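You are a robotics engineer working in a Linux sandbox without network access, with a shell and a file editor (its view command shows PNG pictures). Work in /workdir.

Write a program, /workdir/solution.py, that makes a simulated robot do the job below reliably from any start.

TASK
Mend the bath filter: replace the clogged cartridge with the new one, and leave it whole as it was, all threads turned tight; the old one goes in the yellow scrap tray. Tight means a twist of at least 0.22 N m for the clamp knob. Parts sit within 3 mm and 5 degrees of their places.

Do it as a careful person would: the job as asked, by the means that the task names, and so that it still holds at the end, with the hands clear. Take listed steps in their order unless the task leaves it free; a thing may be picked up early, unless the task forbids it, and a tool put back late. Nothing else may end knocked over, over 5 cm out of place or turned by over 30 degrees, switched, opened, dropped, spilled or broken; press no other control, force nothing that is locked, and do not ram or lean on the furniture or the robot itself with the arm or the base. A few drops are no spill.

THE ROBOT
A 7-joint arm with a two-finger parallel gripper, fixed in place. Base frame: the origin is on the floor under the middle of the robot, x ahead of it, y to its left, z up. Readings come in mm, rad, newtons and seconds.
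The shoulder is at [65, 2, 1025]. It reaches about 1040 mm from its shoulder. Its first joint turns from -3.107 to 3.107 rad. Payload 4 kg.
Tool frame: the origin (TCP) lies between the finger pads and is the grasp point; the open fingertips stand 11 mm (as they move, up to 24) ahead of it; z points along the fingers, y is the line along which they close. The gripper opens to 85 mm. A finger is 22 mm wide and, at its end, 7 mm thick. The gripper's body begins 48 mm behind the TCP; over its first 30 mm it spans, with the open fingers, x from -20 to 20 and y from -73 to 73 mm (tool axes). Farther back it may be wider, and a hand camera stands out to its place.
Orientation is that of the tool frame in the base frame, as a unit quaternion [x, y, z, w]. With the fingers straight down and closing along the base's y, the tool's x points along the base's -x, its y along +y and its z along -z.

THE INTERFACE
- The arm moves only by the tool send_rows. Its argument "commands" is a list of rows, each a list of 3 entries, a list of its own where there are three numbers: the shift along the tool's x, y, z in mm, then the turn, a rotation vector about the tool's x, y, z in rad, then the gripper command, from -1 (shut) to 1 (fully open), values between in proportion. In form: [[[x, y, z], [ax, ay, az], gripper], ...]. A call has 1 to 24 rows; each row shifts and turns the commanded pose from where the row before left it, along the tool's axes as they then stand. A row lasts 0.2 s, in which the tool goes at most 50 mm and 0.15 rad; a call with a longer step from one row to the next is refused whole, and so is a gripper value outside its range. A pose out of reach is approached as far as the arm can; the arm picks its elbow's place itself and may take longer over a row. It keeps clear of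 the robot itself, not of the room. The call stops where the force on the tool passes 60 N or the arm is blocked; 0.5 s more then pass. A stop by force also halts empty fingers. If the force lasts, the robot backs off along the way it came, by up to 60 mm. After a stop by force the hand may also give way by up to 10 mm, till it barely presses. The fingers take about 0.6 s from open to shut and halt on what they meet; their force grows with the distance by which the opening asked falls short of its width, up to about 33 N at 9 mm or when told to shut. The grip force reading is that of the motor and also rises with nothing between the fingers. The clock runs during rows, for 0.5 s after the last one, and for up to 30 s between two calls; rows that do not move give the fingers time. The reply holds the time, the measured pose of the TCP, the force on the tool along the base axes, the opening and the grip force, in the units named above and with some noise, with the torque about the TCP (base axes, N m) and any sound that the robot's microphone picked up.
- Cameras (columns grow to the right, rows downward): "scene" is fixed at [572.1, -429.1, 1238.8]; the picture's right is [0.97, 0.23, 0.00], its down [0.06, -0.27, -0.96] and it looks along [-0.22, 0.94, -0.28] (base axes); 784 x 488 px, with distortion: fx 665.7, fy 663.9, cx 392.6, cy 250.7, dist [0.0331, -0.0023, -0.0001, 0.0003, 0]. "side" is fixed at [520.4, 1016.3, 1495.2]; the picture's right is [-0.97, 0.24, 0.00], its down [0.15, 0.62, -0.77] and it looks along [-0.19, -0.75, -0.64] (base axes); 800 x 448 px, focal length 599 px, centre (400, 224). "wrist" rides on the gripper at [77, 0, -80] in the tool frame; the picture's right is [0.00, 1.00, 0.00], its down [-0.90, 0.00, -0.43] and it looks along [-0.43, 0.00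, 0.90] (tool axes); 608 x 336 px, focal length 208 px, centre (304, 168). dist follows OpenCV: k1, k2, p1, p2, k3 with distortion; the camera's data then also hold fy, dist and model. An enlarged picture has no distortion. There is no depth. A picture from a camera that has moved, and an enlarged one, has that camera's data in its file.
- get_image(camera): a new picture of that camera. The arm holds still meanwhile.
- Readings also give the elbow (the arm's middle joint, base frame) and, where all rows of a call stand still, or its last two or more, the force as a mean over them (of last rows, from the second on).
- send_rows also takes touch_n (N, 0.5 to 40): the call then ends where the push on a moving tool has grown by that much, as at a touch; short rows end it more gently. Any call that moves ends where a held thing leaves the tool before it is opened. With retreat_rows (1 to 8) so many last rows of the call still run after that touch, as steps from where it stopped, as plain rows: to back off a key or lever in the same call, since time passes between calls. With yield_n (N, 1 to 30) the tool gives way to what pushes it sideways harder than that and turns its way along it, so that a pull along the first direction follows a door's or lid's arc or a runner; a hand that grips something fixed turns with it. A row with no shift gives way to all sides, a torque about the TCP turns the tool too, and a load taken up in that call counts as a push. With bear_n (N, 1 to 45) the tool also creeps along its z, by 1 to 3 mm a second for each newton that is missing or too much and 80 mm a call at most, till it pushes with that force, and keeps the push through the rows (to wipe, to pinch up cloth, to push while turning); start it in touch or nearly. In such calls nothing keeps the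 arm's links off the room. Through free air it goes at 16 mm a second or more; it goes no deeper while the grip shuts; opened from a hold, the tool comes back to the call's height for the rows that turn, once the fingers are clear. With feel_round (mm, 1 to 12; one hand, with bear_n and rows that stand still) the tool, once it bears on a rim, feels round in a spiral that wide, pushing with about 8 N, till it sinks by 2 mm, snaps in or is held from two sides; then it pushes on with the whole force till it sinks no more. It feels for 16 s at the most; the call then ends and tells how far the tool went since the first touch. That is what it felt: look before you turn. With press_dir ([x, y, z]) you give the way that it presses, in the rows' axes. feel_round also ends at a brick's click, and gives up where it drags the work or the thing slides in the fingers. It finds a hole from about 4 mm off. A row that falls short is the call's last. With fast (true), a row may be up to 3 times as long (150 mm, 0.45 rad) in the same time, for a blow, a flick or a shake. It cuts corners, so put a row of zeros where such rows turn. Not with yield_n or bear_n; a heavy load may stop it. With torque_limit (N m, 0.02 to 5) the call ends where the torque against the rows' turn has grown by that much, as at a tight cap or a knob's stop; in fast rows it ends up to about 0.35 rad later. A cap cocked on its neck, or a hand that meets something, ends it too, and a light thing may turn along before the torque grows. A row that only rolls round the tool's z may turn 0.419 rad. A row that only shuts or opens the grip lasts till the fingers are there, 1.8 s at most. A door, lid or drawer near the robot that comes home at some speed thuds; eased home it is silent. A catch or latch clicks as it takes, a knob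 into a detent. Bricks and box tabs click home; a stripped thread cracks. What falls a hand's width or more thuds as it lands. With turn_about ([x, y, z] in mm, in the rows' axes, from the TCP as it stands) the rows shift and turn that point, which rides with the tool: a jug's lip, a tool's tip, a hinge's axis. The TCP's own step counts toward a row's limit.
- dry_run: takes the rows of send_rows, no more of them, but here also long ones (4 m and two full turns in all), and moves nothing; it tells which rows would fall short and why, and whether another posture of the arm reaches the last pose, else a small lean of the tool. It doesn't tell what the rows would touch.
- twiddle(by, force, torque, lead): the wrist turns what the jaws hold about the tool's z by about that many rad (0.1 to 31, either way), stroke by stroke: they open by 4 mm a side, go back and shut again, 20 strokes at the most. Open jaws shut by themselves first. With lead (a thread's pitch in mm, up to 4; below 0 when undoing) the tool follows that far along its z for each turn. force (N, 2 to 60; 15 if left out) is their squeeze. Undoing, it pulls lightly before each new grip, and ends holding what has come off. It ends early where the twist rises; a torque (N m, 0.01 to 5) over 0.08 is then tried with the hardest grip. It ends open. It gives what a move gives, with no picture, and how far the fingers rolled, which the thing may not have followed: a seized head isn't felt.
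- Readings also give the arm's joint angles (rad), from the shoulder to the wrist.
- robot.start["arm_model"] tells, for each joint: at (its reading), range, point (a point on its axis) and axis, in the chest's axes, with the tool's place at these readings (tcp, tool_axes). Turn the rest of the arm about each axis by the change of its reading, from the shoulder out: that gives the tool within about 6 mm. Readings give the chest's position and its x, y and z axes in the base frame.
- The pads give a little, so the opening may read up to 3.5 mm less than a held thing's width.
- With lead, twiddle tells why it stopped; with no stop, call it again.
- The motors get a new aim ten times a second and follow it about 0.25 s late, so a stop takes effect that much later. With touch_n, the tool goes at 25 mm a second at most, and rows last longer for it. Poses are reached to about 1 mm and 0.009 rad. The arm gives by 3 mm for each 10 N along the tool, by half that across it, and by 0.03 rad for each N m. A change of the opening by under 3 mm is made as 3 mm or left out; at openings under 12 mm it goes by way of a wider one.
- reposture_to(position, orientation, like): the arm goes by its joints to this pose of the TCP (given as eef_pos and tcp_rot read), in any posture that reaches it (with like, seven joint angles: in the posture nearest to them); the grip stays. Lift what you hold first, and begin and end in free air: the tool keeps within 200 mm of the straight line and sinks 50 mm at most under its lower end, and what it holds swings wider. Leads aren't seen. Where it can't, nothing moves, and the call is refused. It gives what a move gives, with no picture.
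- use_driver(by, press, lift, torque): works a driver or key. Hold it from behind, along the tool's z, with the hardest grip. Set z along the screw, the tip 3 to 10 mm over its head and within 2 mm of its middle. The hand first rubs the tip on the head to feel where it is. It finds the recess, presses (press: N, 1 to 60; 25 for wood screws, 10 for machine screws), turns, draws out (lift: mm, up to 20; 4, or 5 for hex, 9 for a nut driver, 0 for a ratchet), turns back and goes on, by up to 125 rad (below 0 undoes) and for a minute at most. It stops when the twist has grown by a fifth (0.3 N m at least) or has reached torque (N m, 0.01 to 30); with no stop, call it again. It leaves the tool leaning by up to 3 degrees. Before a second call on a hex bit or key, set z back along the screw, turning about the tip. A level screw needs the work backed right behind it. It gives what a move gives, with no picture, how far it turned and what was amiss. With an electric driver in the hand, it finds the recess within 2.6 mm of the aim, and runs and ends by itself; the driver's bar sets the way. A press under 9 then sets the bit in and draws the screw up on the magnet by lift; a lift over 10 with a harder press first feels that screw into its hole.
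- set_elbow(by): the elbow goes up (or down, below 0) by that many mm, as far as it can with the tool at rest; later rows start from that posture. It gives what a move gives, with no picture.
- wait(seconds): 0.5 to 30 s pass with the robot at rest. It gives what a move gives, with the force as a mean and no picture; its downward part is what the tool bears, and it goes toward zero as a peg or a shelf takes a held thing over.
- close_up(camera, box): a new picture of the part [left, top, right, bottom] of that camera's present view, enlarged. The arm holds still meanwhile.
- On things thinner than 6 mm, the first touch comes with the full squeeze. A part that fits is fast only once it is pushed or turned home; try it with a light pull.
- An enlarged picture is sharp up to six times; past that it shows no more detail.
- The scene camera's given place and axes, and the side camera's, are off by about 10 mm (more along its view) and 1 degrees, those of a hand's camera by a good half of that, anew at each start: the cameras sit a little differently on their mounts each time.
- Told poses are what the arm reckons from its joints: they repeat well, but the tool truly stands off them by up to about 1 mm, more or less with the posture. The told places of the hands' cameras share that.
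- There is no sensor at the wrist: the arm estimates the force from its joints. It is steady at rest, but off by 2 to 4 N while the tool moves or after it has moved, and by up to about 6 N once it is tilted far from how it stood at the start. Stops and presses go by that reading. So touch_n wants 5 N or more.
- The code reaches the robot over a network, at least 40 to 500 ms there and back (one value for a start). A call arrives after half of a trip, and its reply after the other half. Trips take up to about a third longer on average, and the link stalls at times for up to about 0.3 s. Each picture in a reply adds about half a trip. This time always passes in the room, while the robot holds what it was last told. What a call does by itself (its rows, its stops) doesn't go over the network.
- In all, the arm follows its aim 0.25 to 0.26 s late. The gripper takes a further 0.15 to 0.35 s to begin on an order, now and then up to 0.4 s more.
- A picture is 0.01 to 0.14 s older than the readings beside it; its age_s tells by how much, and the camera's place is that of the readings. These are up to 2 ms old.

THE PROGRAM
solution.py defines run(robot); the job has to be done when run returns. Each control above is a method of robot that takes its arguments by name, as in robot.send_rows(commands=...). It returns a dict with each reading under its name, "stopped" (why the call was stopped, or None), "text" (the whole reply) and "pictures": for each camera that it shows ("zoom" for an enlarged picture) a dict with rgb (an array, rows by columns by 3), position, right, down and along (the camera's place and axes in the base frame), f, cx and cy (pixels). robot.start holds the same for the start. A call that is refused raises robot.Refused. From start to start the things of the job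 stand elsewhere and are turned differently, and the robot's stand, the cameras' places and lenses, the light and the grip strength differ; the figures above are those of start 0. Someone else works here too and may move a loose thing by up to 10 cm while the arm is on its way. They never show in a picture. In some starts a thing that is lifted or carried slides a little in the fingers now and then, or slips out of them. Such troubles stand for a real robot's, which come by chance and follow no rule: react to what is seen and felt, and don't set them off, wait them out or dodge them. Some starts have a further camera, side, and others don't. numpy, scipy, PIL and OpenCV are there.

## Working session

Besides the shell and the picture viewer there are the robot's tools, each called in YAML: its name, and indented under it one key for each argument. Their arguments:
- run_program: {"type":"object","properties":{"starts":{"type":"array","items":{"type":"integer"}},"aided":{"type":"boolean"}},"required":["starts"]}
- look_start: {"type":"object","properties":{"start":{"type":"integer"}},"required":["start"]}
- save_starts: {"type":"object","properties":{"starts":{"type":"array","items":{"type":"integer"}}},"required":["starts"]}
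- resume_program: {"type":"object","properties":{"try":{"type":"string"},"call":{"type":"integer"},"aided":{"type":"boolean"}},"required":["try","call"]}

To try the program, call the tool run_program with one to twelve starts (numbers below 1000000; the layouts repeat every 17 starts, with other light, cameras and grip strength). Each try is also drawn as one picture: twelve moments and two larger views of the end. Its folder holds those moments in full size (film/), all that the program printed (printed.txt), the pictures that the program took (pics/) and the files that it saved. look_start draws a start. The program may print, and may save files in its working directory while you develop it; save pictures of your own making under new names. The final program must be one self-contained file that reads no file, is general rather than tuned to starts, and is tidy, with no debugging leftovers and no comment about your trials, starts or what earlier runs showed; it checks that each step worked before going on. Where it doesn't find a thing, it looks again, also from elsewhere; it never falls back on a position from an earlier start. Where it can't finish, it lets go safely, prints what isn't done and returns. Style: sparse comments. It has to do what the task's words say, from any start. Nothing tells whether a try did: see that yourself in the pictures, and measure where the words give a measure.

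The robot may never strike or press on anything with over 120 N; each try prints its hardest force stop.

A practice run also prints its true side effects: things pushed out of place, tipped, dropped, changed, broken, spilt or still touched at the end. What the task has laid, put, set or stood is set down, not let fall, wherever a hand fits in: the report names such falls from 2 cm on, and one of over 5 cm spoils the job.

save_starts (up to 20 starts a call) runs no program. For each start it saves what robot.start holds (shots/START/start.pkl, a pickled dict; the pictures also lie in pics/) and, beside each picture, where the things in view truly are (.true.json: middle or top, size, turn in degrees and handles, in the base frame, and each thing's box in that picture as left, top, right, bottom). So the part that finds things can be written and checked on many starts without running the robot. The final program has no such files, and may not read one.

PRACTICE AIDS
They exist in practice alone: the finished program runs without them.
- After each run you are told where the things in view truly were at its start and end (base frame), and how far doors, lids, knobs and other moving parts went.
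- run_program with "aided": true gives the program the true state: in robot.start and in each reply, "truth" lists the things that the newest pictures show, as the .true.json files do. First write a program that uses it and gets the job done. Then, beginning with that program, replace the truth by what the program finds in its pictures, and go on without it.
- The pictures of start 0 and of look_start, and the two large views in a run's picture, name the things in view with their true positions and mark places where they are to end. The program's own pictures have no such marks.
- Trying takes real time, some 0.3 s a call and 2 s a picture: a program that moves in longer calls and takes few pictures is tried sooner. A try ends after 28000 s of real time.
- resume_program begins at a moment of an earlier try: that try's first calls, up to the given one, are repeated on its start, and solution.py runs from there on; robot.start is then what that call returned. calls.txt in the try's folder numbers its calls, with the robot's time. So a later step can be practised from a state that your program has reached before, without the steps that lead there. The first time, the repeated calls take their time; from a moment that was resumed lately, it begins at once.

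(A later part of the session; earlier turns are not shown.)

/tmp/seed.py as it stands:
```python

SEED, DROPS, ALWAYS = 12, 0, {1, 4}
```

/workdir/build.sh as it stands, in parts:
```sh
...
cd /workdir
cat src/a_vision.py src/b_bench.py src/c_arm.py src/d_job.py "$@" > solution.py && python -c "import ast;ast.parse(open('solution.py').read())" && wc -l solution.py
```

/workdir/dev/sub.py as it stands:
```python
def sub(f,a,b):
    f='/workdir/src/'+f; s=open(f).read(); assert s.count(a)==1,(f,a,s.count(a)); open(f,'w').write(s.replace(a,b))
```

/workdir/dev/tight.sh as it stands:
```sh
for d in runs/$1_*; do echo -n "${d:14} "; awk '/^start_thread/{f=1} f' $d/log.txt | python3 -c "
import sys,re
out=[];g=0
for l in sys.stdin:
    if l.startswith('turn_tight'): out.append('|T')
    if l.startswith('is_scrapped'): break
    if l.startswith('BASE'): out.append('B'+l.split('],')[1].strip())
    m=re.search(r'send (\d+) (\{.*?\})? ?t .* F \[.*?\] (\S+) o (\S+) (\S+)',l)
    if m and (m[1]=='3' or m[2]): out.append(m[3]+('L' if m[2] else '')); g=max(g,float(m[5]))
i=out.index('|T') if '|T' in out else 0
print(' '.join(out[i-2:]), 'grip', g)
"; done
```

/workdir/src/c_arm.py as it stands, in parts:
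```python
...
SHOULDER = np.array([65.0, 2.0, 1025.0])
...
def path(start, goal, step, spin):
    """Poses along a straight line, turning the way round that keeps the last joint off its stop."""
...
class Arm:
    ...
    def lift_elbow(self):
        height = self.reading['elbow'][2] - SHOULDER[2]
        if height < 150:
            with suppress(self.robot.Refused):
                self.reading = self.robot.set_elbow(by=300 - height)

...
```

```bash
cd /workdir; cut -c1-300 runs/061_start1420/log.txt | head -50
```

```text
BASE ([495.0, 241.0, 850.0], -45.0)
   #1 send 1  t 310.7 [561.3, 521.4, 985.5] F [0.6, -1.9, -2.2] 0.09 o 37.6 28.5 j [0.8, 1.0, -0.0, 0.4, 0.1, 1.5, -0.2] e 1245 
   #2 pic1 {'camera': 'wrist'}
   #3 pic2 {'camera': 'wrist', 'box': [61, 65, 550, 336]}
 -> check_hold filter bowl P[562.8, 523.0, 966.6]/91.8 ERR [-0.5, 1.5, -1.4] tilt 91 yaw -56.0 m0.82c0.99 m0.54c1.00 m0.00c0.82
take filter bowl
park
carry ([338.58, 589.1, 759.59] [290.58, 625.1, 759.59] [254.58, 673.1, 759.59]) 35 (P[0.0, 0.0, 132.0]/0.0 P[53.8, 38.2, 41.5]/90.0) 0.00
   #4 dry every row is in reach
   #5 send 3  t 313.1 [501.9, 534.0, 985.1] F [0.4, -0.2, -0.9] 0.25 o 37.6 29.0 j [1.0, 0.6, -0.0, 1.4, 0.3, 0.6, -0.5] e 1369 
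   #6 send 3  t 315.0 [442.2, 548.3, 985.3] F [0.9, 1.3, -0.1] 0.13 o 37.6 28.7 j [1.8, 0.7, 0.9, 1.9, 0.6, -0.1, -1.2] e 1346 
   #7 send 3  t 318.6 [383.0, 562.0, 984.9] F [0.1, 1.1, -0.2] 0.08 o 37.6 29.1 j [1.9, 0.9, 0.8, 2.1, -0.7, -0.7, -0.3] e 1290 
   #8 send 3  t 320.5 [322.9, 576.5, 985.2] F [0.5, 2.2, 0.4] -0.11 o 37.6 28.6 j [1.9, 1.1, 0.5, 2.0, -1.0, -1.3, -0.2] e 1204 
   #9 send 4 {'touch_n': 12} t 323.6 [323.8, 577.7, 923.6] F [0.7, 2.8, 1.1] -0.02 o 37.6 28.6 j [1.9, 1.3, 0.5, 1.9, -1.1, -1.4, -0.2] e 1144 
 -> carry filter bowl P[338.6, 589.1, 891.6]/0.0 ERR [-0.4, 1.1, -34.4] tilt 1 yaw -22.0
   #10 pic3 {'camera': 'wrist', 'box': [57, 61, 553, 336]}
 -> check_hold filter bowl P[336.5, 588.6, 927.1]/0.5 ERR [-2.7, 1.0, 1.1] tilt 1 yaw -22.0 m0.74c0.94 m0.76c0.94 m0.00c0.72
   #11 set_ 0 {'by': np.float64(180.9000000000001)} t 325.6 [323.6, 577.8, 923.7] F [0.6, 2.4, -0.2] -0.18 o 37.6 29.1 j [1.6, 1.2, 0.2, 1.9, -0.9, -1.7, -0.1] e 1170  out of reach, approached as far as the arm can:row 1
   #12 send 1  t 326.4 [326.0, 577.9, 922.9] F [-0.2, 2.6, -0.3] -0.25 o 37.6 28.3 j [1.6, 1.2, 0.2, 1.9, -0.9, -1.7, -0.1] e 1168 
   #13 set_ 0 {'by': np.float64(156.0999999999999)} t 327.5 [325.6, 578.1, 923.4] F [0.1, 2.9, 0.8] -0.23 o 37.6 28.8 j [1.6, 1.2, 0.1, 1.9, -0.9, -1.7, -0.0] e 1172  out of reach, approached as far as the arm can:row 1
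   #14 send 1  t 328.4 [325.5, 578.2, 924.2] F [0.4, 3.2, 0.7] -0.28 o 37.6 28.7 j [1.6, 1.2, 0.1, 1.9, -0.9, -1.7, -0.0] e 1173 
   #15 send 2 {'touch_n': 8} t 330.1 [325.3, 578.5, 900.3] F [-0.2, 3.2, 2.2] -0.2 o 37.6 28.7 j [1.6, 1.3, 0.1, 1.9, -0.9, -1.7, -0.0] e 1152 
   #16 pic4 {'camera': 'wrist', 'box': [50, 56, 556, 336]}
 -> check_hold filter bowl P[338.7, 589.3, 904.0]/0.2 ERR [-2.6, 1.2, 1.0] tilt 1 yaw -22.0 m0.85c0.99 m0.00c0.95 m0.00c0.71
   #17 set_ 0 {'by': np.float64(173.0)} t 331.4 [325.3, 578.5, 899.8] F [-0.3, 3.2, 2.2] -0.19 o 37.6 28.7 j [1.6, 1.3, 0.1, 1.9, -0.9, -1.7, -0.0] e 1151  out of reach, approached as far as the arm can:row 1
   #18 send 1  t 332.2 [325.3, 578.5, 899.9] F [-0.2, 3.2, 2.3] -0.18 o 37.6 28.2 j [1.6, 1.3, 0.1, 1.9, -0.9, -1.7, -0.0] e 1151 
touch_down P[338.6, 589.1, 891.6]/0.0 5
   #19 send 1 {'touch_n': 6} t 333.8 [326.4, 578.3, 889.9] F [-0.6, 3.1, 2.4] -0.27 o 37.6 28.5 j [1.6, 1.3, 0.1, 1.9, -0.9, -1.7, -0.1] e 1137 stopped in row 1: the force on the tool changed by as much as was aske
   #20 pic5 {'camera': 'wrist', 'box': [52, 58, 555, 336]}
 -> check_hold filter bowl P[340.2, 589.7, 893.7]/0.4 ERR [-0.5, 1.4, 0.7] tilt 1 yaw -23.0 m0.78c1.00 m0.00c1.00 m0.00c0.75
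 -> touch_down filter bowl True 
release
   #21 send 1  t 335.4 [326.1, 578.2, 889.5] F [-0.4, 3.0, 2.9] -0.21 o 57.3 0.1 j [1.6, 1.3, 0.1, 1.9, -0.9, -1.7, -0.1] e 1139 
   #22 set_ 0 {'by': np.float64(185.9000000000001)} t 336.4 [326.1, 578.2, 889.4] F [-0.4, 3.0, 2.9] -0.22 o 57.3 0.1 j [1.6, 1.3, 0.1, 1.9, -0.9, -1.7, -0.1] e 1139  out of reach, approached as far as the arm can:row 1
   #23 send 3  t 337.6 [326.1, 577.9, 929.4] F [0.4, 2.4, 1.3] -0.31 o 57.3 0.1 j [1.6, 1.2, 0.1, 1.9, -0.9, -1.7, -0.0] e 1179 
   #24 pic6 {'camera': 'wrist', 'box': [70, 79, 534, 336]}
 -> inspect filter bowl P[340.6, 588.7, 892.3]/0.3 ERR [-0.8, 1.8, 0.3] tilt 0 yaw -23.0 m0.00c1.00 m0.00c0.75 m0.97c1.00
   #25 send 1  t 338.9 [326.3, 578.0, 960.1] F [0.0, 3.4, 2.3] -0.3 o 57.3 0.1 j [1.6, 1.1, 0.1, 2.0, -0.9, -1.7, 0.0] e 1209 
   #26 send 3  t 340.3 [362.0, 480.6, 1006.2] F [1.4, 1.7, 2.8] 0.05 o 57.3 0.1 j [1.4, 0.6, 0.0, 2.3, -0.8, -1.2, 0.2] e 1367 
   #27 send 3  t 341.9 [397.9, 383.3, 1051.6] F [0.2, 1.7, 1.3] 0.01 o 57.3 0.1 j [1.0, 0.1, -0.2, 2.2, -1.3, -0.5, 0.9] e 1442 
   #28 send 3  t 344.9 [434.3, 285.3, 1098.3] F [2.3, 0.8, 0.2] 0.14 o 57.3 0.0 j [0.7, -0.0, 0.0, 1.9, -3.0, -0.7, 2.8] e 1445 
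   #29 send 2  t 350.2 [458.2, 221.1, 1128.0] F [1.8, -0.5, 1.0] 0.22 o 57.3 0.0 j [2.5, -0.6, 1.3, 1.6, -2.3, -1.4, 2.4] e 1371 
   #30 send 1  t 351.0 [459.5, 221.4, 1130.0] F [1.7, -1.8, 1.0] 0.03 o 57.3 0.1 j [2.6, -0.6, 1.3, 1.6, -2.3, -1.4, 2.4] e 1372 
   #31 repo 0 {'position': [459.6486860997127, 221.64734833901608, 1129.6]} t 363.1 [459.6, 221.9, 1129.9] F [-0.3, 0.1, 0.4] 0.16 o 57.3 0.0 j [0.3, 0.1, -0.3, 1.6, 0.0, 1.1, -0.0] e 1444 
   #32 send 1  t 364.0 [459.6, 221.4, 1129.3] F [0.7, -0.5, -0.7] 0.14 o 57.3 0.1 j [0.3, 0.1, -0.3, 1.6, 0.0, 1.1, -0.0] e 1444 
approach filter bowl
   #33 dry every row is in reach
   #34 send 11  t 367.1 [340.2, 585.7, 958.7] F [0.2, -1.3, -0.7] 0.04 o 57.3 0.1 j [0.9, 0.8, -0.4, 1.1, 0.3, 1.1, -0.2] e 1334 
   #35 send 2 {'touch_n': 12} t 368.8 [339.3, 585.7, 933.4] F [0.4, -2.2, -0.3] 0.2 o 57.3 0.0 j [0.9, 0.8, -0.4, 1.2, 0.3, 1.0, -0.2] e 1330 
   #36 pic7 {'camera': 'wrist', 'box': [145, 87, 468, 266]}
```

```bash
cd /workdir; python - <<'E'
import sys; sys.path.insert(0,'dev')
from sub import sub
sub('c_arm.py', """        height = self.reading['elbow'][2] - SHOULDER[2]
        if height < 150:""", """        height = float(self.reading['elbow'][2] - SHOULDER[2])
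        if height < 90:""")
E
echo; echo "SEED, DROPS, ALWAYS = 21, 2, set()" > /tmp/seed.py; sed -i '1i\\' /tmp/seed.py; ./build.sh dev/harness.py dev/drops.py /tmp/seed.py; cp -r src /tmp/src_062
```

```text
1551 solution.py
```

run_program:
  starts: [1412,1413,1414,1415,1416,1418,1419,1420,1421,1423,1424,1425]
  aided: true

```text
start 1412: the program ran to its end; ended at 783 s after 615 calls; force stops 0; side effects: none; picture: runs/062_start1412/film.png
truly, at the start (base frame, mm): new cartridge middle [605.0, 37.0, 810.0], turned 145.0 degrees; filter bowl middle [460.0, 276.0, 862.0], turned -45.0 degrees; clamp knob middle [460.0, 276.0, 941.0], turned -45.0 degrees; clogged cartridge middle [460.0, 276.0, 854.0], turned -45.0 degrees; yellow scrap tray top [255.0, 395.0, 764.0], turned -14.0 degrees; filter base middle [460.0, 276.0, 850.0], turned -45.0 degrees
truly, at the end (base frame, mm): new cartridge middle [459.0, 276.0, 854.0], turned 178.0 degrees; filter bowl middle [459.0, 275.0, 862.0], turned -1.0 degrees; clamp knob middle [460.0, 276.0, 941.0], turned -64.0 degrees; clogged cartridge middle [252.0, 396.0, 814.0], turned -14.0 degrees; yellow scrap tray top [254.0, 395.0, 764.0], turned -13.0 degrees; filter base middle [460.0, 276.0, 850.0], turned -45.0 degrees; yellow scrap tray middle [254.0, 395.0, 777.0], turned -13.0 degrees
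DROP filter bowl [381.0, 487.0, 1094.0]
Mishap: test drop.
DROP filter bowl [456.0, 274.0, 1097.0]
Mishap: test drop.
The filter is mended.

start 1413: the program ran to its end; ended at 780 s after 576 calls; force stops 0; side effects: none; picture: runs/062_start1413/film.png
truly, at the start (base frame, mm): new cartridge middle [720.0, 191.0, 810.0], turned 15.0 degrees; filter bowl middle [601.0, 347.0, 862.0], turned -45.0 degrees; clamp knob middle [601.0, 347.0, 941.0], turned -45.0 degrees; clogged cartridge middle [601.0, 347.0, 854.0], turned -45.0 degrees; yellow scrap tray top [434.0, 501.0, 764.0], turned -49.0 degrees
truly, at the end (base frame, mm): new cartridge middle [602.0, 348.0, 854.0], turned -173.0 degrees; filter bowl middle [602.0, 346.0, 862.0], turned -39.0 degrees; clamp knob middle [601.0, 347.0, 941.0], turned -63.0 degrees; clogged cartridge middle [432.0, 503.0, 814.0], turned -21.0 degrees; yellow scrap tray top [435.0, 501.0, 764.0], turned -49.0 degrees; filter base middle [601.0, 347.0, 850.0], turned -45.0 degrees; yellow scrap tray middle [435.0, 501.0, 777.0], turned -49.0 degrees
DROP filter bowl [271.0, 666.0, 1090.0]
Mishap: test drop.
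DROP new cartridge [619.0, 313.0, 1051.0]
Mishap: test drop.
The filter is mended.

start 1414: the program ran to its end; ended at 774 s after 563 calls; force stops 0; side effects: none; picture: runs/062_start1414/film.png
truly, at the start (base frame, mm): new cartridge middle [758.0, 126.0, 810.0], turned 17.0 degrees; filter bowl middle [601.0, 276.0, 862.0], turned -45.0 degrees; clamp knob middle [601.0, 276.0, 941.0], turned -45.0 degrees; clogged cartridge middle [601.0, 276.0, 854.0], turned -45.0 degrees; yellow scrap tray top [370.0, 396.0, 764.0], turned -81.0 degrees
truly, at the end (base frame, mm): new cartridge middle [601.0, 275.0, 854.0], turned 138.0 degrees; filter bowl middle [601.0, 276.0, 862.0], turned -45.0 degrees; clamp knob middle [601.0, 276.0, 941.0], turned -65.0 degrees; clogged cartridge middle [365.0, 392.0, 814.0], turned -20.0 degrees; yellow scrap tray top [370.0, 396.0, 764.0], turned -81.0 degrees; filter base middle [601.0, 276.0, 850.0], turned -45.0 degrees; yellow scrap tray middle [370.0, 396.0, 777.0], turned -81.0 degrees
DROP new cartridge [644.0, 213.0, 1051.0]
Mishap: test drop.
DROP filter bowl [488.0, 546.0, 1059.0]
Mishap: test drop.
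The filter is mended.

start 1415: the program ran to its end; ended at 776 s after 565 calls; force stops 0; side effects: none; picture: runs/062_start1415/film.png
truly, at the start (base frame, mm): new cartridge middle [719.0, 283.0, 810.0], turned -82.0 degrees; filter bowl middle [566.0, 382.0, 862.0], turned -45.0 degrees; clamp knob middle [566.0, 382.0, 941.0], turned -45.0 degrees; clogged cartridge middle [566.0, 382.0, 854.0], turned -45.0 degrees; yellow scrap tray top [337.0, 541.0, 764.0], turned -64.0 degrees
truly, at the end (base frame, mm): new cartridge middle [565.0, 382.0, 854.0], turned 144.0 degrees; filter bowl middle [566.0, 382.0, 862.0], turned -42.0 degrees; clamp knob middle [565.0, 382.0, 941.0], turned -53.0 degrees; clogged cartridge middle [333.0, 542.0, 814.0], turned -19.0 degrees; yellow scrap tray top [326.0, 537.0, 764.0], turned -66.0 degrees; filter base middle [565.0, 382.0, 850.0], turned -45.0 degrees
DROP filter bowl [426.0, 590.0, 1091.0]
Mishap: test drop.
DROP new cartridge [663.0, 258.0, 1049.0]
Mishap: test drop.
The filter is mended.

start 1416: the program ran to its end; ended at 569 s after 453 calls; force stops 0; side effects: none; picture: runs/062_start1416/film.png
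truly, at the start (base frame, mm): new cartridge middle [614.0, 275.0, 810.0], turned 28.0 degrees; filter bowl middle [459.0, 347.0, 862.0], turned -45.0 degrees; clamp knob middle [459.0, 347.0, 941.0], turned -45.0 degrees; clogged cartridge middle [459.0, 347.0, 854.0], turned -45.0 degrees; yellow scrap tray top [279.0, 533.0, 764.0], turned -50.0 degrees
truly, at the end (base frame, mm): new cartridge middle [460.0, 347.0, 854.0], turned 43.0 degrees; filter bowl middle [459.0, 347.0, 862.0], turned -44.0 degrees; clamp knob middle [191.0, 671.0, 773.0], turned -86.0 degrees; clogged cartridge middle [231.0, 582.0, 814.0], turned 36.0 degrees; yellow scrap tray top [233.0, 582.0, 764.0], turned -52.0 degrees; filter base middle [460.0, 347.0, 850.0], turned -45.0 degrees
DROP clogged cartridge [358.0, 454.0, 1048.0]
Mishap: test drop.
Mishap: the hand has no room for the clamp knob.
Mishap: the hand has no room for the clamp knob.
Mishap: the hand has no room for the clamp knob.
Mishap: the hand has no room for the clamp knob.
Mishap: the hand has no room for the clamp knob.
Mishap: the hand has no room for the clamp knob.
Mishap: the hand has no room for the clamp knob.
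Mishap: the hand has no room for the clamp knob.
Mishap: the hand has no room for the clamp knob.
Mishap: the hand has no room for the clamp knob.
Not done: screwing the knob on tight, checking the scrap tray

start 1418: the program ran to its end; ended at 1077 s after 741 calls; force stops 0; side effects: bf bowl on the floor; picture: runs/062_start1418/film.png
truly, at the start (base frame, mm): new cartridge middle [618.0, 149.0, 810.0], turned 115.0 degrees; filter bowl middle [601.0, 346.0, 862.0], turned -45.0 degrees; clamp knob middle [601.0, 346.0, 941.0], turned -45.0 degrees; clogged cartridge middle [601.0, 346.0, 854.0], turned -45.0 degrees; yellow scrap tray top [451.0, 509.0, 764.0], turned -53.0 degrees
truly, at the end (base frame, mm): new cartridge middle [601.0, 347.0, 854.0], turned 132.0 degrees; filter bowl middle [1432.0, -231.0, 39.0], turned -172.0 degrees; clamp knob middle [340.0, 627.0, 773.0], turned -98.0 degrees; clogged cartridge middle [453.0, 514.0, 814.0], turned -24.0 degrees; yellow scrap tray top [451.0, 509.0, 764.0], turned -53.0 degrees; filter base middle [601.0, 347.0, 850.0], turned -45.0 degrees; yellow scrap tray middle [451.0, 509.0, 777.0], turned -53.0 degrees
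DROP filter bowl [628.0, 316.0, 1095.0]
Mishap: test drop.
Mishap: the filter bowl is nowhere to be seen.
Mishap: the filter bowl is nowhere to be seen.
Mishap: the filter bowl is nowhere to be seen.
Mishap: the filter bowl is nowhere to be seen.
Mishap: the filter bowl is nowhere to be seen.
Mishap: the filter bowl is nowhere to be seen.
Mishap: the filter bowl is nowhere to be seen.
Mishap: the filter bowl is nowhere to be seen.
Mishap: the filter bowl is nowhere to be seen.
Not done: fitting the bowl, screwing the knob on tight, checking the scrap tray

start 1419: the program ran to its end; ended at 833 s after 484 calls; force stops 0; side effects: none; picture: runs/062_start1419/film.png
truly, at the start (base frame, mm): new cartridge middle [743.0, 295.0, 810.0], turned 153.0 degrees; filter bowl middle [495.0, 453.0, 862.0], turned -45.0 degrees; clamp knob middle [495.0, 453.0, 941.0], turned -45.0 degrees; clogged cartridge middle [495.0, 453.0, 854.0], turned -45.0 degrees; yellow scrap tray top [292.0, 596.0, 764.0], turned -24.0 degrees
truly, at the end (base frame, mm): new cartridge middle [494.0, 452.0, 854.0], turned -180.0 degrees; filter bowl middle [494.0, 452.0, 862.0], turned -45.0 degrees; clamp knob middle [495.0, 453.0, 941.0], turned 138.0 degrees; clogged cartridge middle [287.0, 601.0, 814.0], turned -24.0 degrees; yellow scrap tray top [292.0, 597.0, 764.0], turned -24.0 degrees; filter base middle [495.0, 453.0, 850.0], turned -45.0 degrees; yellow scrap tray middle [292.0, 597.0, 777.0], turned -24.0 degrees
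The filter is mended.

start 1420: the program ran to its end; ended at 830 s after 590 calls; force stops 0; side effects: none; picture: runs/062_start1420/film.png
truly, at the start (base frame, mm): new cartridge middle [685.0, 103.0, 810.0], turned -43.0 degrees; filter bowl middle [495.0, 241.0, 862.0], turned -45.0 degrees; clamp knob middle [495.0, 241.0, 941.0], turned -45.0 degrees; clogged cartridge middle [495.0, 241.0, 854.0], turned -45.0 degrees; yellow scrap tray top [282.0, 344.0, 764.0], turned -83.0 degrees; yellow scrap tray middle [282.0, 344.0, 777.0], turned -83.0 degrees; filter base middle [495.0, 241.0, 850.0], turned -45.0 degrees
truly, at the end (base frame, mm): new cartridge middle [495.0, 241.0, 854.0], turned -22.0 degrees; filter bowl middle [495.0, 242.0, 862.0], turned 146.0 degrees; clamp knob middle [495.0, 241.0, 941.0], turned -59.0 degrees; clogged cartridge middle [278.0, 340.0, 814.0], turned -18.0 degrees; yellow scrap tray top [282.0, 344.0, 764.0], turned -83.0 degrees; filter base middle [495.0, 241.0, 850.0], turned -45.0 degrees; yellow scrap tray middle [282.0, 344.0, 777.0], turned -83.0 degrees
DROP filter bowl [336.0, 586.0, 1091.0]
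Mishap: test drop.
Mishap: the filter bowl slipped out.
The filter is mended.

start 1421: the program ran to its end; ended at 1028 s after 690 calls; force stops 0; side effects: none; picture: runs/062_start1421/film.png
truly, at the start (base frame, mm): new cartridge middle [627.0, 190.0, 810.0], turned 149.0 degrees; filter bowl middle [530.0, 417.0, 862.0], turned -45.0 degrees; clamp knob middle [530.0, 417.0, 941.0], turned -45.0 degrees; clogged cartridge middle [530.0, 417.0, 854.0], turned -45.0 degrees; yellow scrap tray top [295.0, 528.0, 764.0], turned -61.0 degrees; filter base middle [530.0, 417.0, 850.0], turned -45.0 degrees
truly, at the end (base frame, mm): new cartridge middle [530.0, 416.0, 854.0], turned 131.0 degrees; filter bowl middle [531.0, 418.0, 862.0], turned -25.0 degrees; clamp knob middle [530.0, 417.0, 941.0], turned -51.0 degrees; clogged cartridge middle [294.0, 529.0, 814.0], turned -16.0 degrees; yellow scrap tray top [296.0, 529.0, 764.0], turned -61.0 degrees; filter base middle [530.0, 417.0, 850.0], turned -45.0 degrees; yellow scrap tray middle [296.0, 529.0, 777.0], turned -61.0 degrees
DROP new cartridge [531.0, 418.0, 1055.0]
Mishap: test drop.
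Mishap: stopped in row 24: the held thing left the tool; the commanded pose is now the measured one.
DROP filter bowl [378.0, 613.0, 1094.0]
Mishap: test drop.
The filter is mended.

start 1423: the program ran to its end; ended at 808 s after 550 calls; force stops 0; side effects: none; picture: runs/062_start1423/film.png
truly, at the start (base frame, mm): new cartridge middle [708.0, 157.0, 810.0], turned 102.0 degrees; filter bowl middle [530.0, 276.0, 862.0], turned -45.0 degrees; clamp knob middle [530.0, 276.0, 941.0], turned -45.0 degrees; clogged cartridge middle [530.0, 276.0, 854.0], turned -45.0 degrees; yellow scrap tray top [321.0, 417.0, 764.0], turned -63.0 degrees; yellow scrap tray middle [321.0, 417.0, 777.0], turned -63.0 degrees; filter base middle [530.0, 276.0, 850.0], turned -45.0 degrees
truly, at the end (base frame, mm): new cartridge middle [530.0, 276.0, 854.0], turned 119.0 degrees; filter bowl middle [532.0, 276.0, 862.0], turned -42.0 degrees; clamp knob middle [531.0, 276.0, 941.0], turned -56.0 degrees; clogged cartridge middle [313.0, 415.0, 814.0], turned 108.0 degrees; yellow scrap tray top [313.0, 420.0, 764.0], turned -64.0 degrees; filter base middle [531.0, 276.0, 850.0], turned -45.0 degrees; yellow scrap tray middle [313.0, 420.0, 777.0], turned -64.0 degrees
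DROP clogged cartridge [348.0, 395.0, 1048.0]
Mishap: test drop.
Mishap: the filter bowl is not where it was.
The filter is mended.

start 1424: the program ran to its end; ended at 749 s after 538 calls; force stops 0; side effects: bf clogged was dropped, not set down; picture: runs/062_start1424/film.png
truly, at the start (base frame, mm): new cartridge middle [785.0, 202.0, 810.0], turned 177.0 degrees; filter bowl middle [636.0, 311.0, 862.0], turned -45.0 degrees; clamp knob middle [636.0, 311.0, 941.0], turned -45.0 degrees; clogged cartridge middle [636.0, 311.0, 854.0], turned -45.0 degrees; yellow scrap tray top [418.0, 492.0, 764.0], turned -40.0 degrees; yellow scrap tray middle [418.0, 492.0, 777.0], turned -40.0 degrees; filter base middle [636.0, 311.0, 850.0], turned -45.0 degrees
truly, at the end (base frame, mm): new cartridge middle [636.0, 311.0, 854.0], turned -170.0 degrees; filter bowl middle [636.0, 312.0, 862.0], turned 134.0 degrees; clamp knob middle [636.0, 311.0, 941.0], turned -61.0 degrees; clogged cartridge middle [452.0, 490.0, 814.0], turned -31.0 degrees; yellow scrap tray top [424.0, 476.0, 764.0], turned -44.0 degrees; filter base middle [636.0, 311.0, 850.0], turned -45.0 degrees; yellow scrap tray middle [424.0, 476.0, 777.0], turned -44.0 degrees
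DROP filter bowl [489.0, 542.0, 1093.0]
Mishap: test drop.
Mishap: the filter bowl swung in the fingers.
DROP clogged cartridge [412.0, 489.0, 1047.0]
Mishap: test drop.
The filter is mended.

start 1425: the program ran to its end; ended at 1065 s after 842 calls; force stops 0; side effects: none; picture: runs/062_start1425/film.png
truly, at the start (base frame, mm): new cartridge middle [758.0, 262.0, 810.0], turned -86.0 degrees; filter bowl middle [566.0, 382.0, 862.0], turned -45.0 degrees; clamp knob middle [566.0, 382.0, 941.0], turned -45.0 degrees; clogged cartridge middle [566.0, 382.0, 854.0], turned -45.0 degrees; yellow scrap tray top [362.0, 562.0, 764.0], turned -39.0 degrees
truly, at the end (base frame, mm): new cartridge middle [566.0, 382.0, 854.0], turned -68.0 degrees; filter bowl middle [566.0, 382.0, 862.0], turned -100.0 degrees; clamp knob middle [566.0, 383.0, 941.0], turned -50.0 degrees; clogged cartridge middle [357.0, 562.0, 814.0], turned -20.0 degrees; yellow scrap tray top [350.0, 561.0, 764.0], turned -40.0 degrees; filter base middle [566.0, 383.0, 850.0], turned -45.0 degrees
DROP filter bowl [342.0, 546.0, 1092.0]
Mishap: test drop.
DROP filter bowl [153.0, 682.0, 1093.0]
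Mishap: test drop.
Mishap: the filter bowl is not where it was.
Mishap: the filter bowl did not stay put.
Mishap: the knob still turns freely.
The filter is mended.
```

```bash
cd /workdir; grep -n "TRAY\|locate_tray\|DROP\|no room" runs/062_start1416/log.txt | cut -c1-220 | head -20; awk '/^refit_knob/{f=1} f' runs/062_start1416/log.txt | cut -c1-220 | head -50
```

```text
63:TRAY P[279.9, 534.4, 760.2]/0.0 {'name': 'yellow scrap tray', 'centre': [279.0, 533.0, 777.0], 'size': [150.0, 140.0, 35.0], 'yaw': -50.0, 'tilt': 0, 'foot_top_z': [760.0, 795.0]}
359:PRINT DROP clogged cartridge [358.0, 454.0, 1048.0]
374:locate_tray [279.85, 534.38, 760.17]
493:locate_tray [231.85, 582.38, 760.17]
623: !! approach the hand has no room for the clamp knob
624: !! take the hand has no room for the clamp knob
625: !! refit_knob the hand has no room for the clamp knob
626:PRINT Mishap: the hand has no room for the clamp knob.
642: !! approach the hand has no room for the clamp knob
643: !! take the hand has no room for the clamp knob
644: !! refit_knob the hand has no room for the clamp knob
645:PRINT Mishap: the hand has no room for the clamp knob.
658: !! approach the hand has no room for the clamp knob
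659: !! take the hand has no room for the clamp knob
660: !! refit_knob the hand has no room for the clamp knob
661:PRINT Mishap: the hand has no room for the clamp knob.
674: !! approach the hand has no room for the clamp knob
675: !! take the hand has no room for the clamp knob
676: !! refit_knob the hand has no room for the clamp knob
677:PRINT Mishap: the hand has no room for the clamp knob.
refit_knob clamp knob
take clamp knob
approach clamp knob
   #391 send 1  t 502.2 [458.3, 344.4, 976.8] F [1.3, -1.9, -0.3] -0.22 o 63.4 0.0 j [0.8, 0.4, 0.1, 1.6, -0.1, 0.9, 0.1] e 1409 
 !! approach the hand has no room for the clamp knob
 !! take the hand has no room for the clamp knob
 !! refit_knob the hand has no room for the clamp knob
PRINT Mishap: the hand has no room for the clamp knob.
recover clamp knob
   #392 send 1  t 503.2 [458.3, 344.4, 976.8] F [1.4, -1.9, -0.1] -0.21 o 63.4 0.1 j [0.8, 0.4, 0.1, 1.6, -0.1, 0.9, 0.1] e 1409 
locate clamp knob [191.87, 670.39, 786.45]
   #393 send 11  t 506.1 [184.7, 632.5, 1128.4] F [-0.2, -1.7, 1.8] -0.2 o 63.4 0.2 j [1.3, 0.6, -0.1, 0.9, 0.1, 1.3, -0.0] e 1380 
   #394 send 1  t 506.9 [184.4, 631.2, 1130.3] F [-0.3, -0.9, 1.4] -0.24 o 63.4 0.2 j [1.3, 0.6, -0.1, 0.9, 0.1, 1.3, -0.0] e 1380 
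   #395 repo 0 {'position': [184.4060976130217, 631.0922514823876, 1130.1691627596842]} t 508.7 [183.8, 631.0, 1129.9] F [0.9, -1.9, 1.5] -0.17 o 63.4 0.1 j [1.5, 0.6, 0.3, 0.9, -0.2, 1.3, 0.1] e 1380 
   #396 send 1  t 509.6 [184.9, 631.1, 1131.0] F [1.8, -2.7, 1.4] -0.16 o 63.4 0.1 j [1.5, 0.6, 0.3, 0.9, -0.2, 1.3, 0.1] e 1381 
   #397 send 1  t 510.9 [185.1, 631.4, 1130.1] F [1.5, -1.8, 1.4] -0.12 o 85.1 0.0 j [1.5, 0.6, 0.3, 0.9, -0.2, 1.3, 0.1] e 1380 
   #398 pic104 {'camera': 'wrist'}
   #399 pic105 {'camera': 'wrist', 'box': [251, 124, 352, 180]}
 -> spot clamp knob P[192.6, 670.7, 785.2]/0.0 ERR [1.6, -0.3, -0.8] tilt 0 yaw -86.0 m0.58c1.00 m0.66c1.00 m0.70c1.00
refit_knob clamp knob
take clamp knob
approach clamp knob
   #400 send 1  t 513.5 [185.1, 631.4, 1130.1] F [1.6, -1.6, 1.6] -0.11 o 63.4 0.0 j [1.5, 0.6, 0.3, 0.9, -0.2, 1.3, 0.1] e 1380 
 !! approach the hand has no room for the clamp knob
 !! take the hand has no room for the clamp knob
 !! refit_knob the hand has no room for the clamp knob
PRINT Mishap: the hand has no room for the clamp knob.
recover clamp knob
   #401 send 1  t 514.5 [185.0, 631.4, 1130.2] F [1.6, -2.0, 1.3] -0.11 o 63.4 0.0 j [1.5, 0.6, 0.3, 0.9, -0.2, 1.3, 0.1] e 1380 
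locate clamp knob [192.61, 670.68, 785.16]
   #402 repo 0 {'position': [185.10940322199696, 631.3905990790213, 1130.1691627596842]} t 515.4 [185.1, 631.4, 1130.1] F [1.6, -1.8, 1.4] -0.12 o 63.4 0.1 j [1.5, 0.6, 0.3, 0.9, -0.2, 1.3, 0.1] e 1380 
   #403 send 1  t 516.7 [185.0, 631.4, 1130.1] F [1.5, -1.7, 1.3] -0.12 o 85.1 0.0 j [1.5, 0.6, 0.3, 0.9, -0.2, 1.3, 0.1] e 1380 
   #404 pic106 {'camera': 'wrist'}
   #405 pic107 {'camera': 'wrist', 'box': [251, 124, 352, 180]}
 -> spot clamp knob P[192.7, 670.6, 785.2]/0.0 ERR [1.7, -0.4, -0.8] tilt 0 yaw -86.0 m0.58c1.00 m0.69c1.00 m0.70c1.00
refit_knob clamp knob
take clamp knob
approach clamp knob
   #406 send 1  t 519.3 [185.0, 631.4, 1130.1] F [1.4, -1.8, 1.1] -0.13 o 63.4 0.0 j [1.5, 0.6, 0.3, 0.9, -0.2, 1.3, 0.1] e 1380 
 !! approach the hand has no room for the clamp knob
 !! take the hand has no room for the clamp knob
 !! refit_knob the hand has no room for the clamp knob
PRINT Mishap: the hand has no room for the clamp knob.
recover clamp knob
   #407 send 1  t 520.2 [185.0, 631.4, 1130.1] F [1.4, -1.6, 1.5] -0.11 o 63.4 0.1 j [1.5, 0.6, 0.3, 0.9, -0.2, 1.3, 0.1] e 1380 
locate clamp knob [192.75, 670.6, 785.17]
   #408 repo 0 {'position': [185.2415726678355, 631.307837536437, 1130.1691627596842]} t 521.1 [185.0, 631.4, 1130.1] F [1.4, -1.8, 1.3] -0.12 o 63.4 0.0 j [1.5, 0.6, 0.3, 0.9, -0.2, 1.3, 0.1] e 1380 
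   #409 send 1  t 522.4 [185.0, 631.4, 1130.1] F [1.5, -1.8, 1.4] -0.12 o 85.1 0.1 j [1.5, 0.6, 0.3, 0.9, -0.2, 1.3, 0.1] e 1380 
   #410 pic108 {'camera': 'wrist'}
   #411 pic109 {'camera': 'wrist', 'box': [251, 124, 352, 180]}
```

View /workdir/runs/062_start1416/film.png

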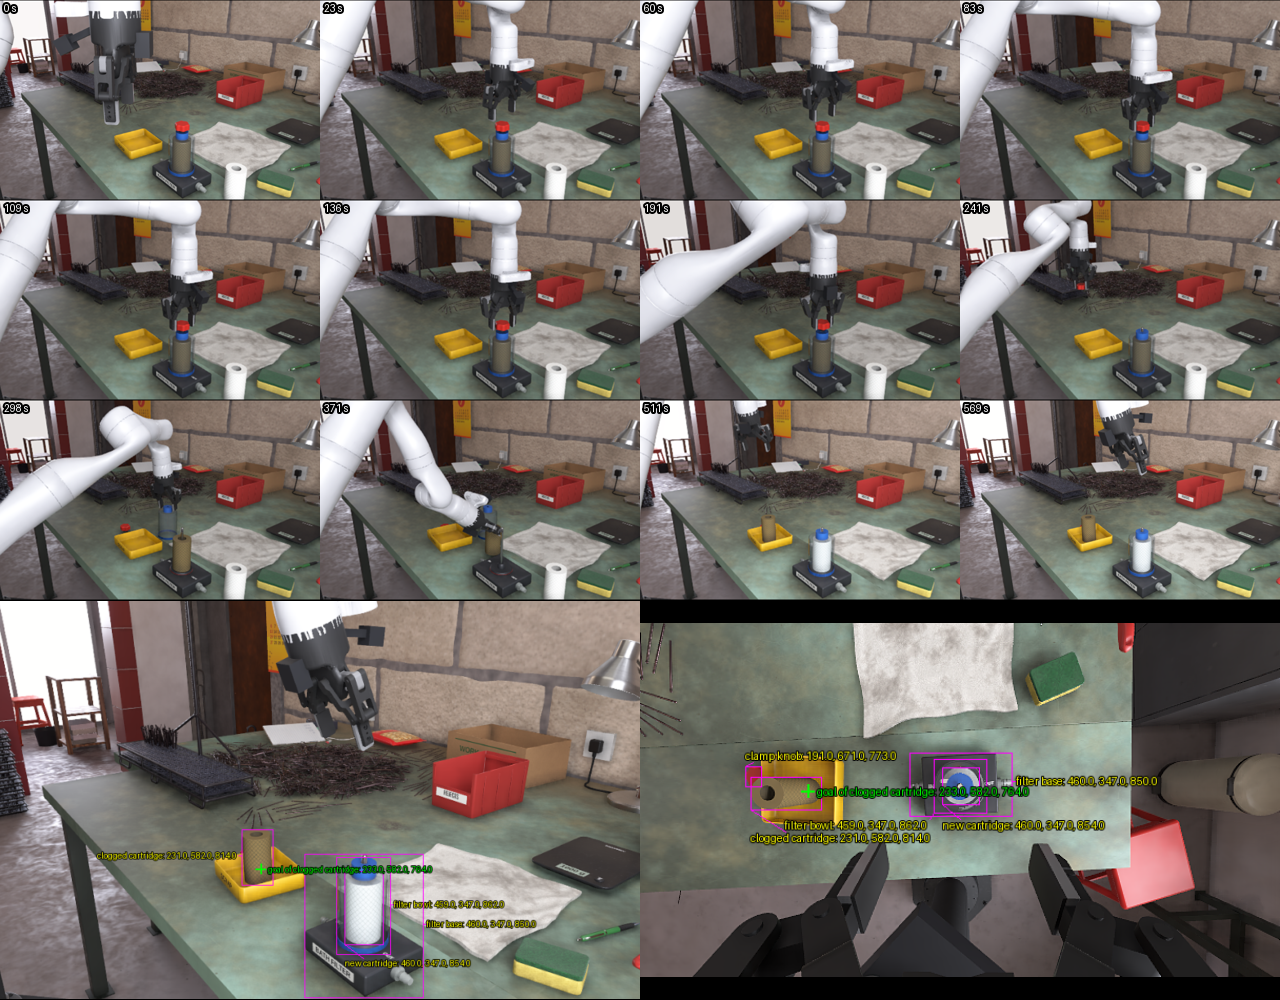

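```bash
cd /workdir; awk '/^turn_tight/{f=1} f' runs/062_start1425/log.txt | grep -v "pic[0-9]" | cut -c1-170 | awk 'NR<40 || /turn_tight|seize|Mishap|PRINT/' | head -90; bash dev/tight.sh 062
```

```text
turn_tight
seize_knob 1.00
   #640 send 1  t 870.6 [565.1, 382.8, 957.4] F [-2.2, -0.6, -2.2] 0.33 o 56.8 0.0 j [0.5, 0.9, -0.4, 0.8, 0.3, 1.5, -0.9] e 1287 
   #641 send 5  t 873.1 [565.1, 382.7, 957.4] F [-0.1, 0.0, -2.6] 0.2 o 56.8 0.0 j [0.4, 1.0, -1.0, 0.8, 0.8, 1.6, 0.7] e 1248 
 -> inspect clamp knob P[565.8, 383.0, 955.2]/0.9 ERR [-0.3, 0.8, 0.2] tilt 0 yaw -23.0 m0.94c0.94 m0.95c0.95 m1.00c1.00
   #643 send 2  t 874.5 [565.8, 383.3, 957.1] F [-0.8, -1.0, -2.8] 0.14 o 56.8 0.0 j [0.4, 1.0, -0.9, 0.8, 0.8, 1.6, 0.5] e 1253 
   #644 send 1  t 876.0 [565.5, 383.1, 957.2] F [-0.6, -0.9, -2.8] 0.13 o 40.5 35.1 j [0.4, 1.0, -0.9, 0.8, 0.8, 1.6, 0.5] e 1252 
 -> seize_knob None 1.14 
   #645 send 3  t 877.3 [565.5, 383.1, 957.2] F [-0.5, -1.2, 1.3] 0.13 o 40.5 35.2 j [0.4, 1.0, -0.9, 0.8, 0.8, 1.6, 0.5] e 1252 
   #646 send 3  t 878.6 [565.6, 383.1, 957.2] F [-1.0, -1.8, 2.8] 0.18 o 40.5 35.1 j [0.4, 1.0, -0.9, 0.8, 0.7, 1.6, 0.4] e 1253 
 -> inspect clamp knob P[565.7, 382.7, 955.1]/0.7 ERR [-0.3, 0.5, 0.1] tilt 0 yaw -29.0 m0.95c0.95 m1.00c1.00 m0.95c1.00
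   #648 send 3  t 880.2 [565.6, 383.1, 957.2] F [-0.5, -1.7, 2.5] 0.29 o 40.5 34.7 j [0.4, 1.0, -0.9, 0.8, 0.7, 1.6, 0.3] e 1255 
 -> inspect clamp knob P[565.7, 382.8, 955.3]/0.6 ERR [-0.3, 0.7, 0.3] tilt 0 yaw -34.0 m1.00c1.00 m0.95c1.00 m0.94c1.00
   #650 send 3  t 881.9 [565.6, 383.0, 957.2] F [0.5, -0.4, 2.1] 0.26 o 40.5 35.0 j [0.4, 1.0, -0.9, 0.8, 0.7, 1.6, 0.2] e 1257 
 -> inspect clamp knob P[565.7, 382.8, 955.2]/0.6 ERR [-0.2, 0.7, 0.2] tilt 0 yaw -39.0 m0.95c1.00 m0.94c1.00 m0.95c1.00
   #652 send 3  t 883.5 [565.7, 383.0, 957.1] F [1.0, -0.9, 1.7] 0.23 o 40.5 35.0 j [0.4, 1.0, -0.9, 0.8, 0.7, 1.6, 0.1] e 1258 
 -> inspect clamp knob P[565.8, 382.8, 955.0]/0.7 ERR [-0.1, 0.7, 0.0] tilt 0 yaw -44.0 m0.94c1.00 m0.95c1.00 m0.95c1.00
   #654 send 3  t 885.2 [565.7, 383.0, 957.1] F [0.7, 0.3, 3.0] 0.13 o 40.5 34.6 j [0.4, 1.0, -0.9, 0.8, 0.7, 1.6, 0.0] e 1258 
 -> inspect clamp knob P[565.6, 382.6, 955.3]/0.6 ERR [-0.3, 0.4, 0.3] tilt 0 yaw -49.0 m0.95c1.00 m0.95c1.00 m0.94c1.00
   #656 send 3  t 886.8 [565.7, 383.0, 957.1] F [0.2, -0.5, 2.6] 0.08 o 40.5 35.4 j [0.4, 1.0, -0.9, 0.8, 0.7, 1.6, -0.1] e 1259 
 -> inspect clamp knob P[565.8, 382.8, 954.9]/0.6 ERR [-0.1, 0.7, -0.1] tilt 0 yaw -54.0 m0.95c1.00 m0.94c1.00 m0.95c1.00
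   #658 send 3  t 888.5 [565.8, 382.9, 957.1] F [0.4, 0.4, 2.1] 0.17 o 40.5 35.4 j [0.4, 1.0, -0.8, 0.8, 0.7, 1.6, -0.1] e 1260 
 -> inspect clamp knob P[565.6, 383.0, 955.2]/0.5 ERR [-0.4, 0.9, 0.2] tilt 0 yaw -60.0 m0.94c1.00 m0.95c1.00 m0.99c1.00
   #660 send 3  t 890.1 [565.8, 382.9, 957.1] F [-0.3, -0.2, 2.7] 0.18 o 40.5 35.1 j [0.4, 1.0, -0.8, 0.8, 0.7, 1.6, -0.2] e 1261 
 -> inspect clamp knob P[565.7, 383.0, 955.0]/0.5 ERR [-0.4, 0.9, -0.0] tilt 0 yaw -65.0 m0.95c1.00 m0.99c1.00 m0.99c1.00
   #662 send 3  t 891.8 [565.8, 382.8, 957.0] F [-1.8, -0.4, 3.9] 0.2 o 40.5 34.8 j [0.4, 1.0, -0.8, 0.8, 0.6, 1.6, -0.3] e 1263 
 -> inspect clamp knob P[565.7, 382.9, 955.2]/0.5 ERR [-0.4, 0.8, 0.2] tilt 0 yaw -70.0 m0.99c1.00 m0.99c1.00 m0.99c1.00
   #664 send 3  t 893.6 [565.9, 382.8, 957.0] F [-1.8, 0.0, 3.7] 0.16 o 40.5 35.2 j [0.4, 1.0, -0.8, 0.8, 0.6, 1.6, -0.4] e 1265 
 -> inspect clamp knob P[565.7, 382.8, 955.3]/0.6 ERR [-0.2, 0.7, 0.3] tilt 0 yaw -75.0 m0.99c1.00 m0.99c1.00 m0.97c1.00
   #666 send 3  t 895.2 [565.9, 382.8, 957.0] F [-2.2, 0.0, 2.2] 0.15 o 40.5 35.0 j [0.4, 1.0, -0.8, 0.8, 0.6, 1.6, -0.5] e 1266 
 -> inspect clamp knob P[565.4, 382.9, 955.2]/0.7 ERR [-0.5, 0.7, 0.2] tilt 0 yaw -80.0 m0.99c1.00 m0.97c1.00 m0.97c1.00
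   #668 send 3  t 896.8 [565.9, 382.7, 957.1] F [-1.4, -0.4, 2.1] 0.13 o 40.5 34.5 j [0.4, 1.0, -0.8, 0.8, 0.6, 1.6, -0.6] e 1268 
 -> inspect clamp knob P[565.5, 382.7, 955.0]/0.7 ERR [-0.4, 0.6, -0.0] tilt 0 yaw -85.0 m0.97c1.00 m0.97c1.00 m0.97c1.00
   #670 send 3  t 898.5 [565.9, 382.7, 957.1] F [-0.6, 0.6, 2.3] 0.27 o 40.5 34.8 j [0.4, 1.0, -0.7, 0.8, 0.6, 1.6, -0.6] e 1269 
 -> inspect clamp knob P[565.3, 382.8, 954.9]/0.4 ERR [-0.7, 0.7, -0.1] tilt 0 yaw -90.0 m0.97c1.00 m0.97c1.00 m0.97c1.00
   #672 send 3  t 900.2 [565.9, 382.6, 957.0] F [0.0, -0.3, 2.3] 0.14 o 40.5 34.7 j [0.4, 1.0, -0.7, 0.8, 0.6, 1.6, -0.7] e 1268 
 -> inspect clamp knob P[565.6, 382.8, 954.8]/0.4 ERR [-0.3, 0.7, -0.2] tilt 0 yaw -96.0 m0.97c1.00 m0.97c1.00 m0.99c1.00
   #674 send 3  t 901.9 [565.9, 382.6, 957.0] F [-1.3, 0.5, 3.3] 0.23 o 40.5 35.1 j [0.4, 1.0, -0.7, 0.8, 0.6, 1.5, -0.8] e 1270 
 -> inspect clamp knob P[565.5, 382.7, 955.0]/0.4 ERR [-0.5, 0.6, 0.0] tilt 0 yaw -101.0 m0.97c1.00 m0.99c1.00 m0.97c1.00
 -> turn_tight None False 
turn_tight
seize_knob 1.00
 -> seize_knob None 0.75 
 -> turn_tight None False 
turn_tight
seize_knob 1.00
 -> seize_knob None 0.52 
 -> turn_tight None False 
PRINT Mishap: the knob still turns freely.
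seize_knob 1.57
 -> seize_knob None 0.02 
turn_tight
seize_knob 1.00
 -> seize_knob None -0.24 
 -> turn_tight None True 
PRINT The filter is mended.
1412 0.14L -0.48L |T -0.19 0.65 0.8 1.03 1.27 0.09 grip 43.3
1413 -0.1L -0.1L |T -0.17 0.2 0.41 0.71 1.0 0.5 -0.07 grip 44.3
1414 0.01L -0.28L |T 0.25 0.36 0.79 0.71 1.05 0.03 grip 31.4
1415 0.15L -0.1L |T 0.05 0.46 0.49 0.51 0.83 0.0 grip 33.4
1416  grip 0
1418  grip 0
1419 -0.06L -0.47L |T -0.35 0.13 0.31 0.27 0.42 -0.06 grip 24.1
1420 0.13L 0.0L |T -0.01 0.63 0.88 0.7 0.41 -0.12 grip 29.3
1421 0.08L -0.18L |T -0.29 0.54 0.44 0.94 1.02 -0.1 grip 39.2
1423 0.0L -0.09L |T -0.17 0.51 0.37 0.6 0.57 0.04 grip 42.2
1424 0.06L -0.19L |T 0.07 0.67 0.66 0.58 0.47 -0.2 grip 31.5
1425 -0.07L 0.34L |T 0.13 0.18 0.29 0.26 0.23 0.13 0.08 0.17 0.18 0.2 0.16 0.15 0.13 0.27 0.14 0.23 0.3 0.29 0.1 0.14 0.04 |T 0.19 0.04 -0.05 -0.01 -0.02 0.11 0.03 0.02 -0.07 0.04 0.06 0.09 0.16 0.17 0.24 0.25 0.22 0.3 0.28 0.23 0.21 |T 0.06 0.12 0.1 0.11 0.1 0.03 0.02 0.0 0.03 0.0 0.03 0.19 0.17 0.14 0.17 0.17 0.18 0.12 0.12 0.13 0.02 0.1L 0.28L 0.08 0.08L |T -0.01 0.39 0.4 B-45.0) 0.67 0.94 0.07 grip 35.4
```

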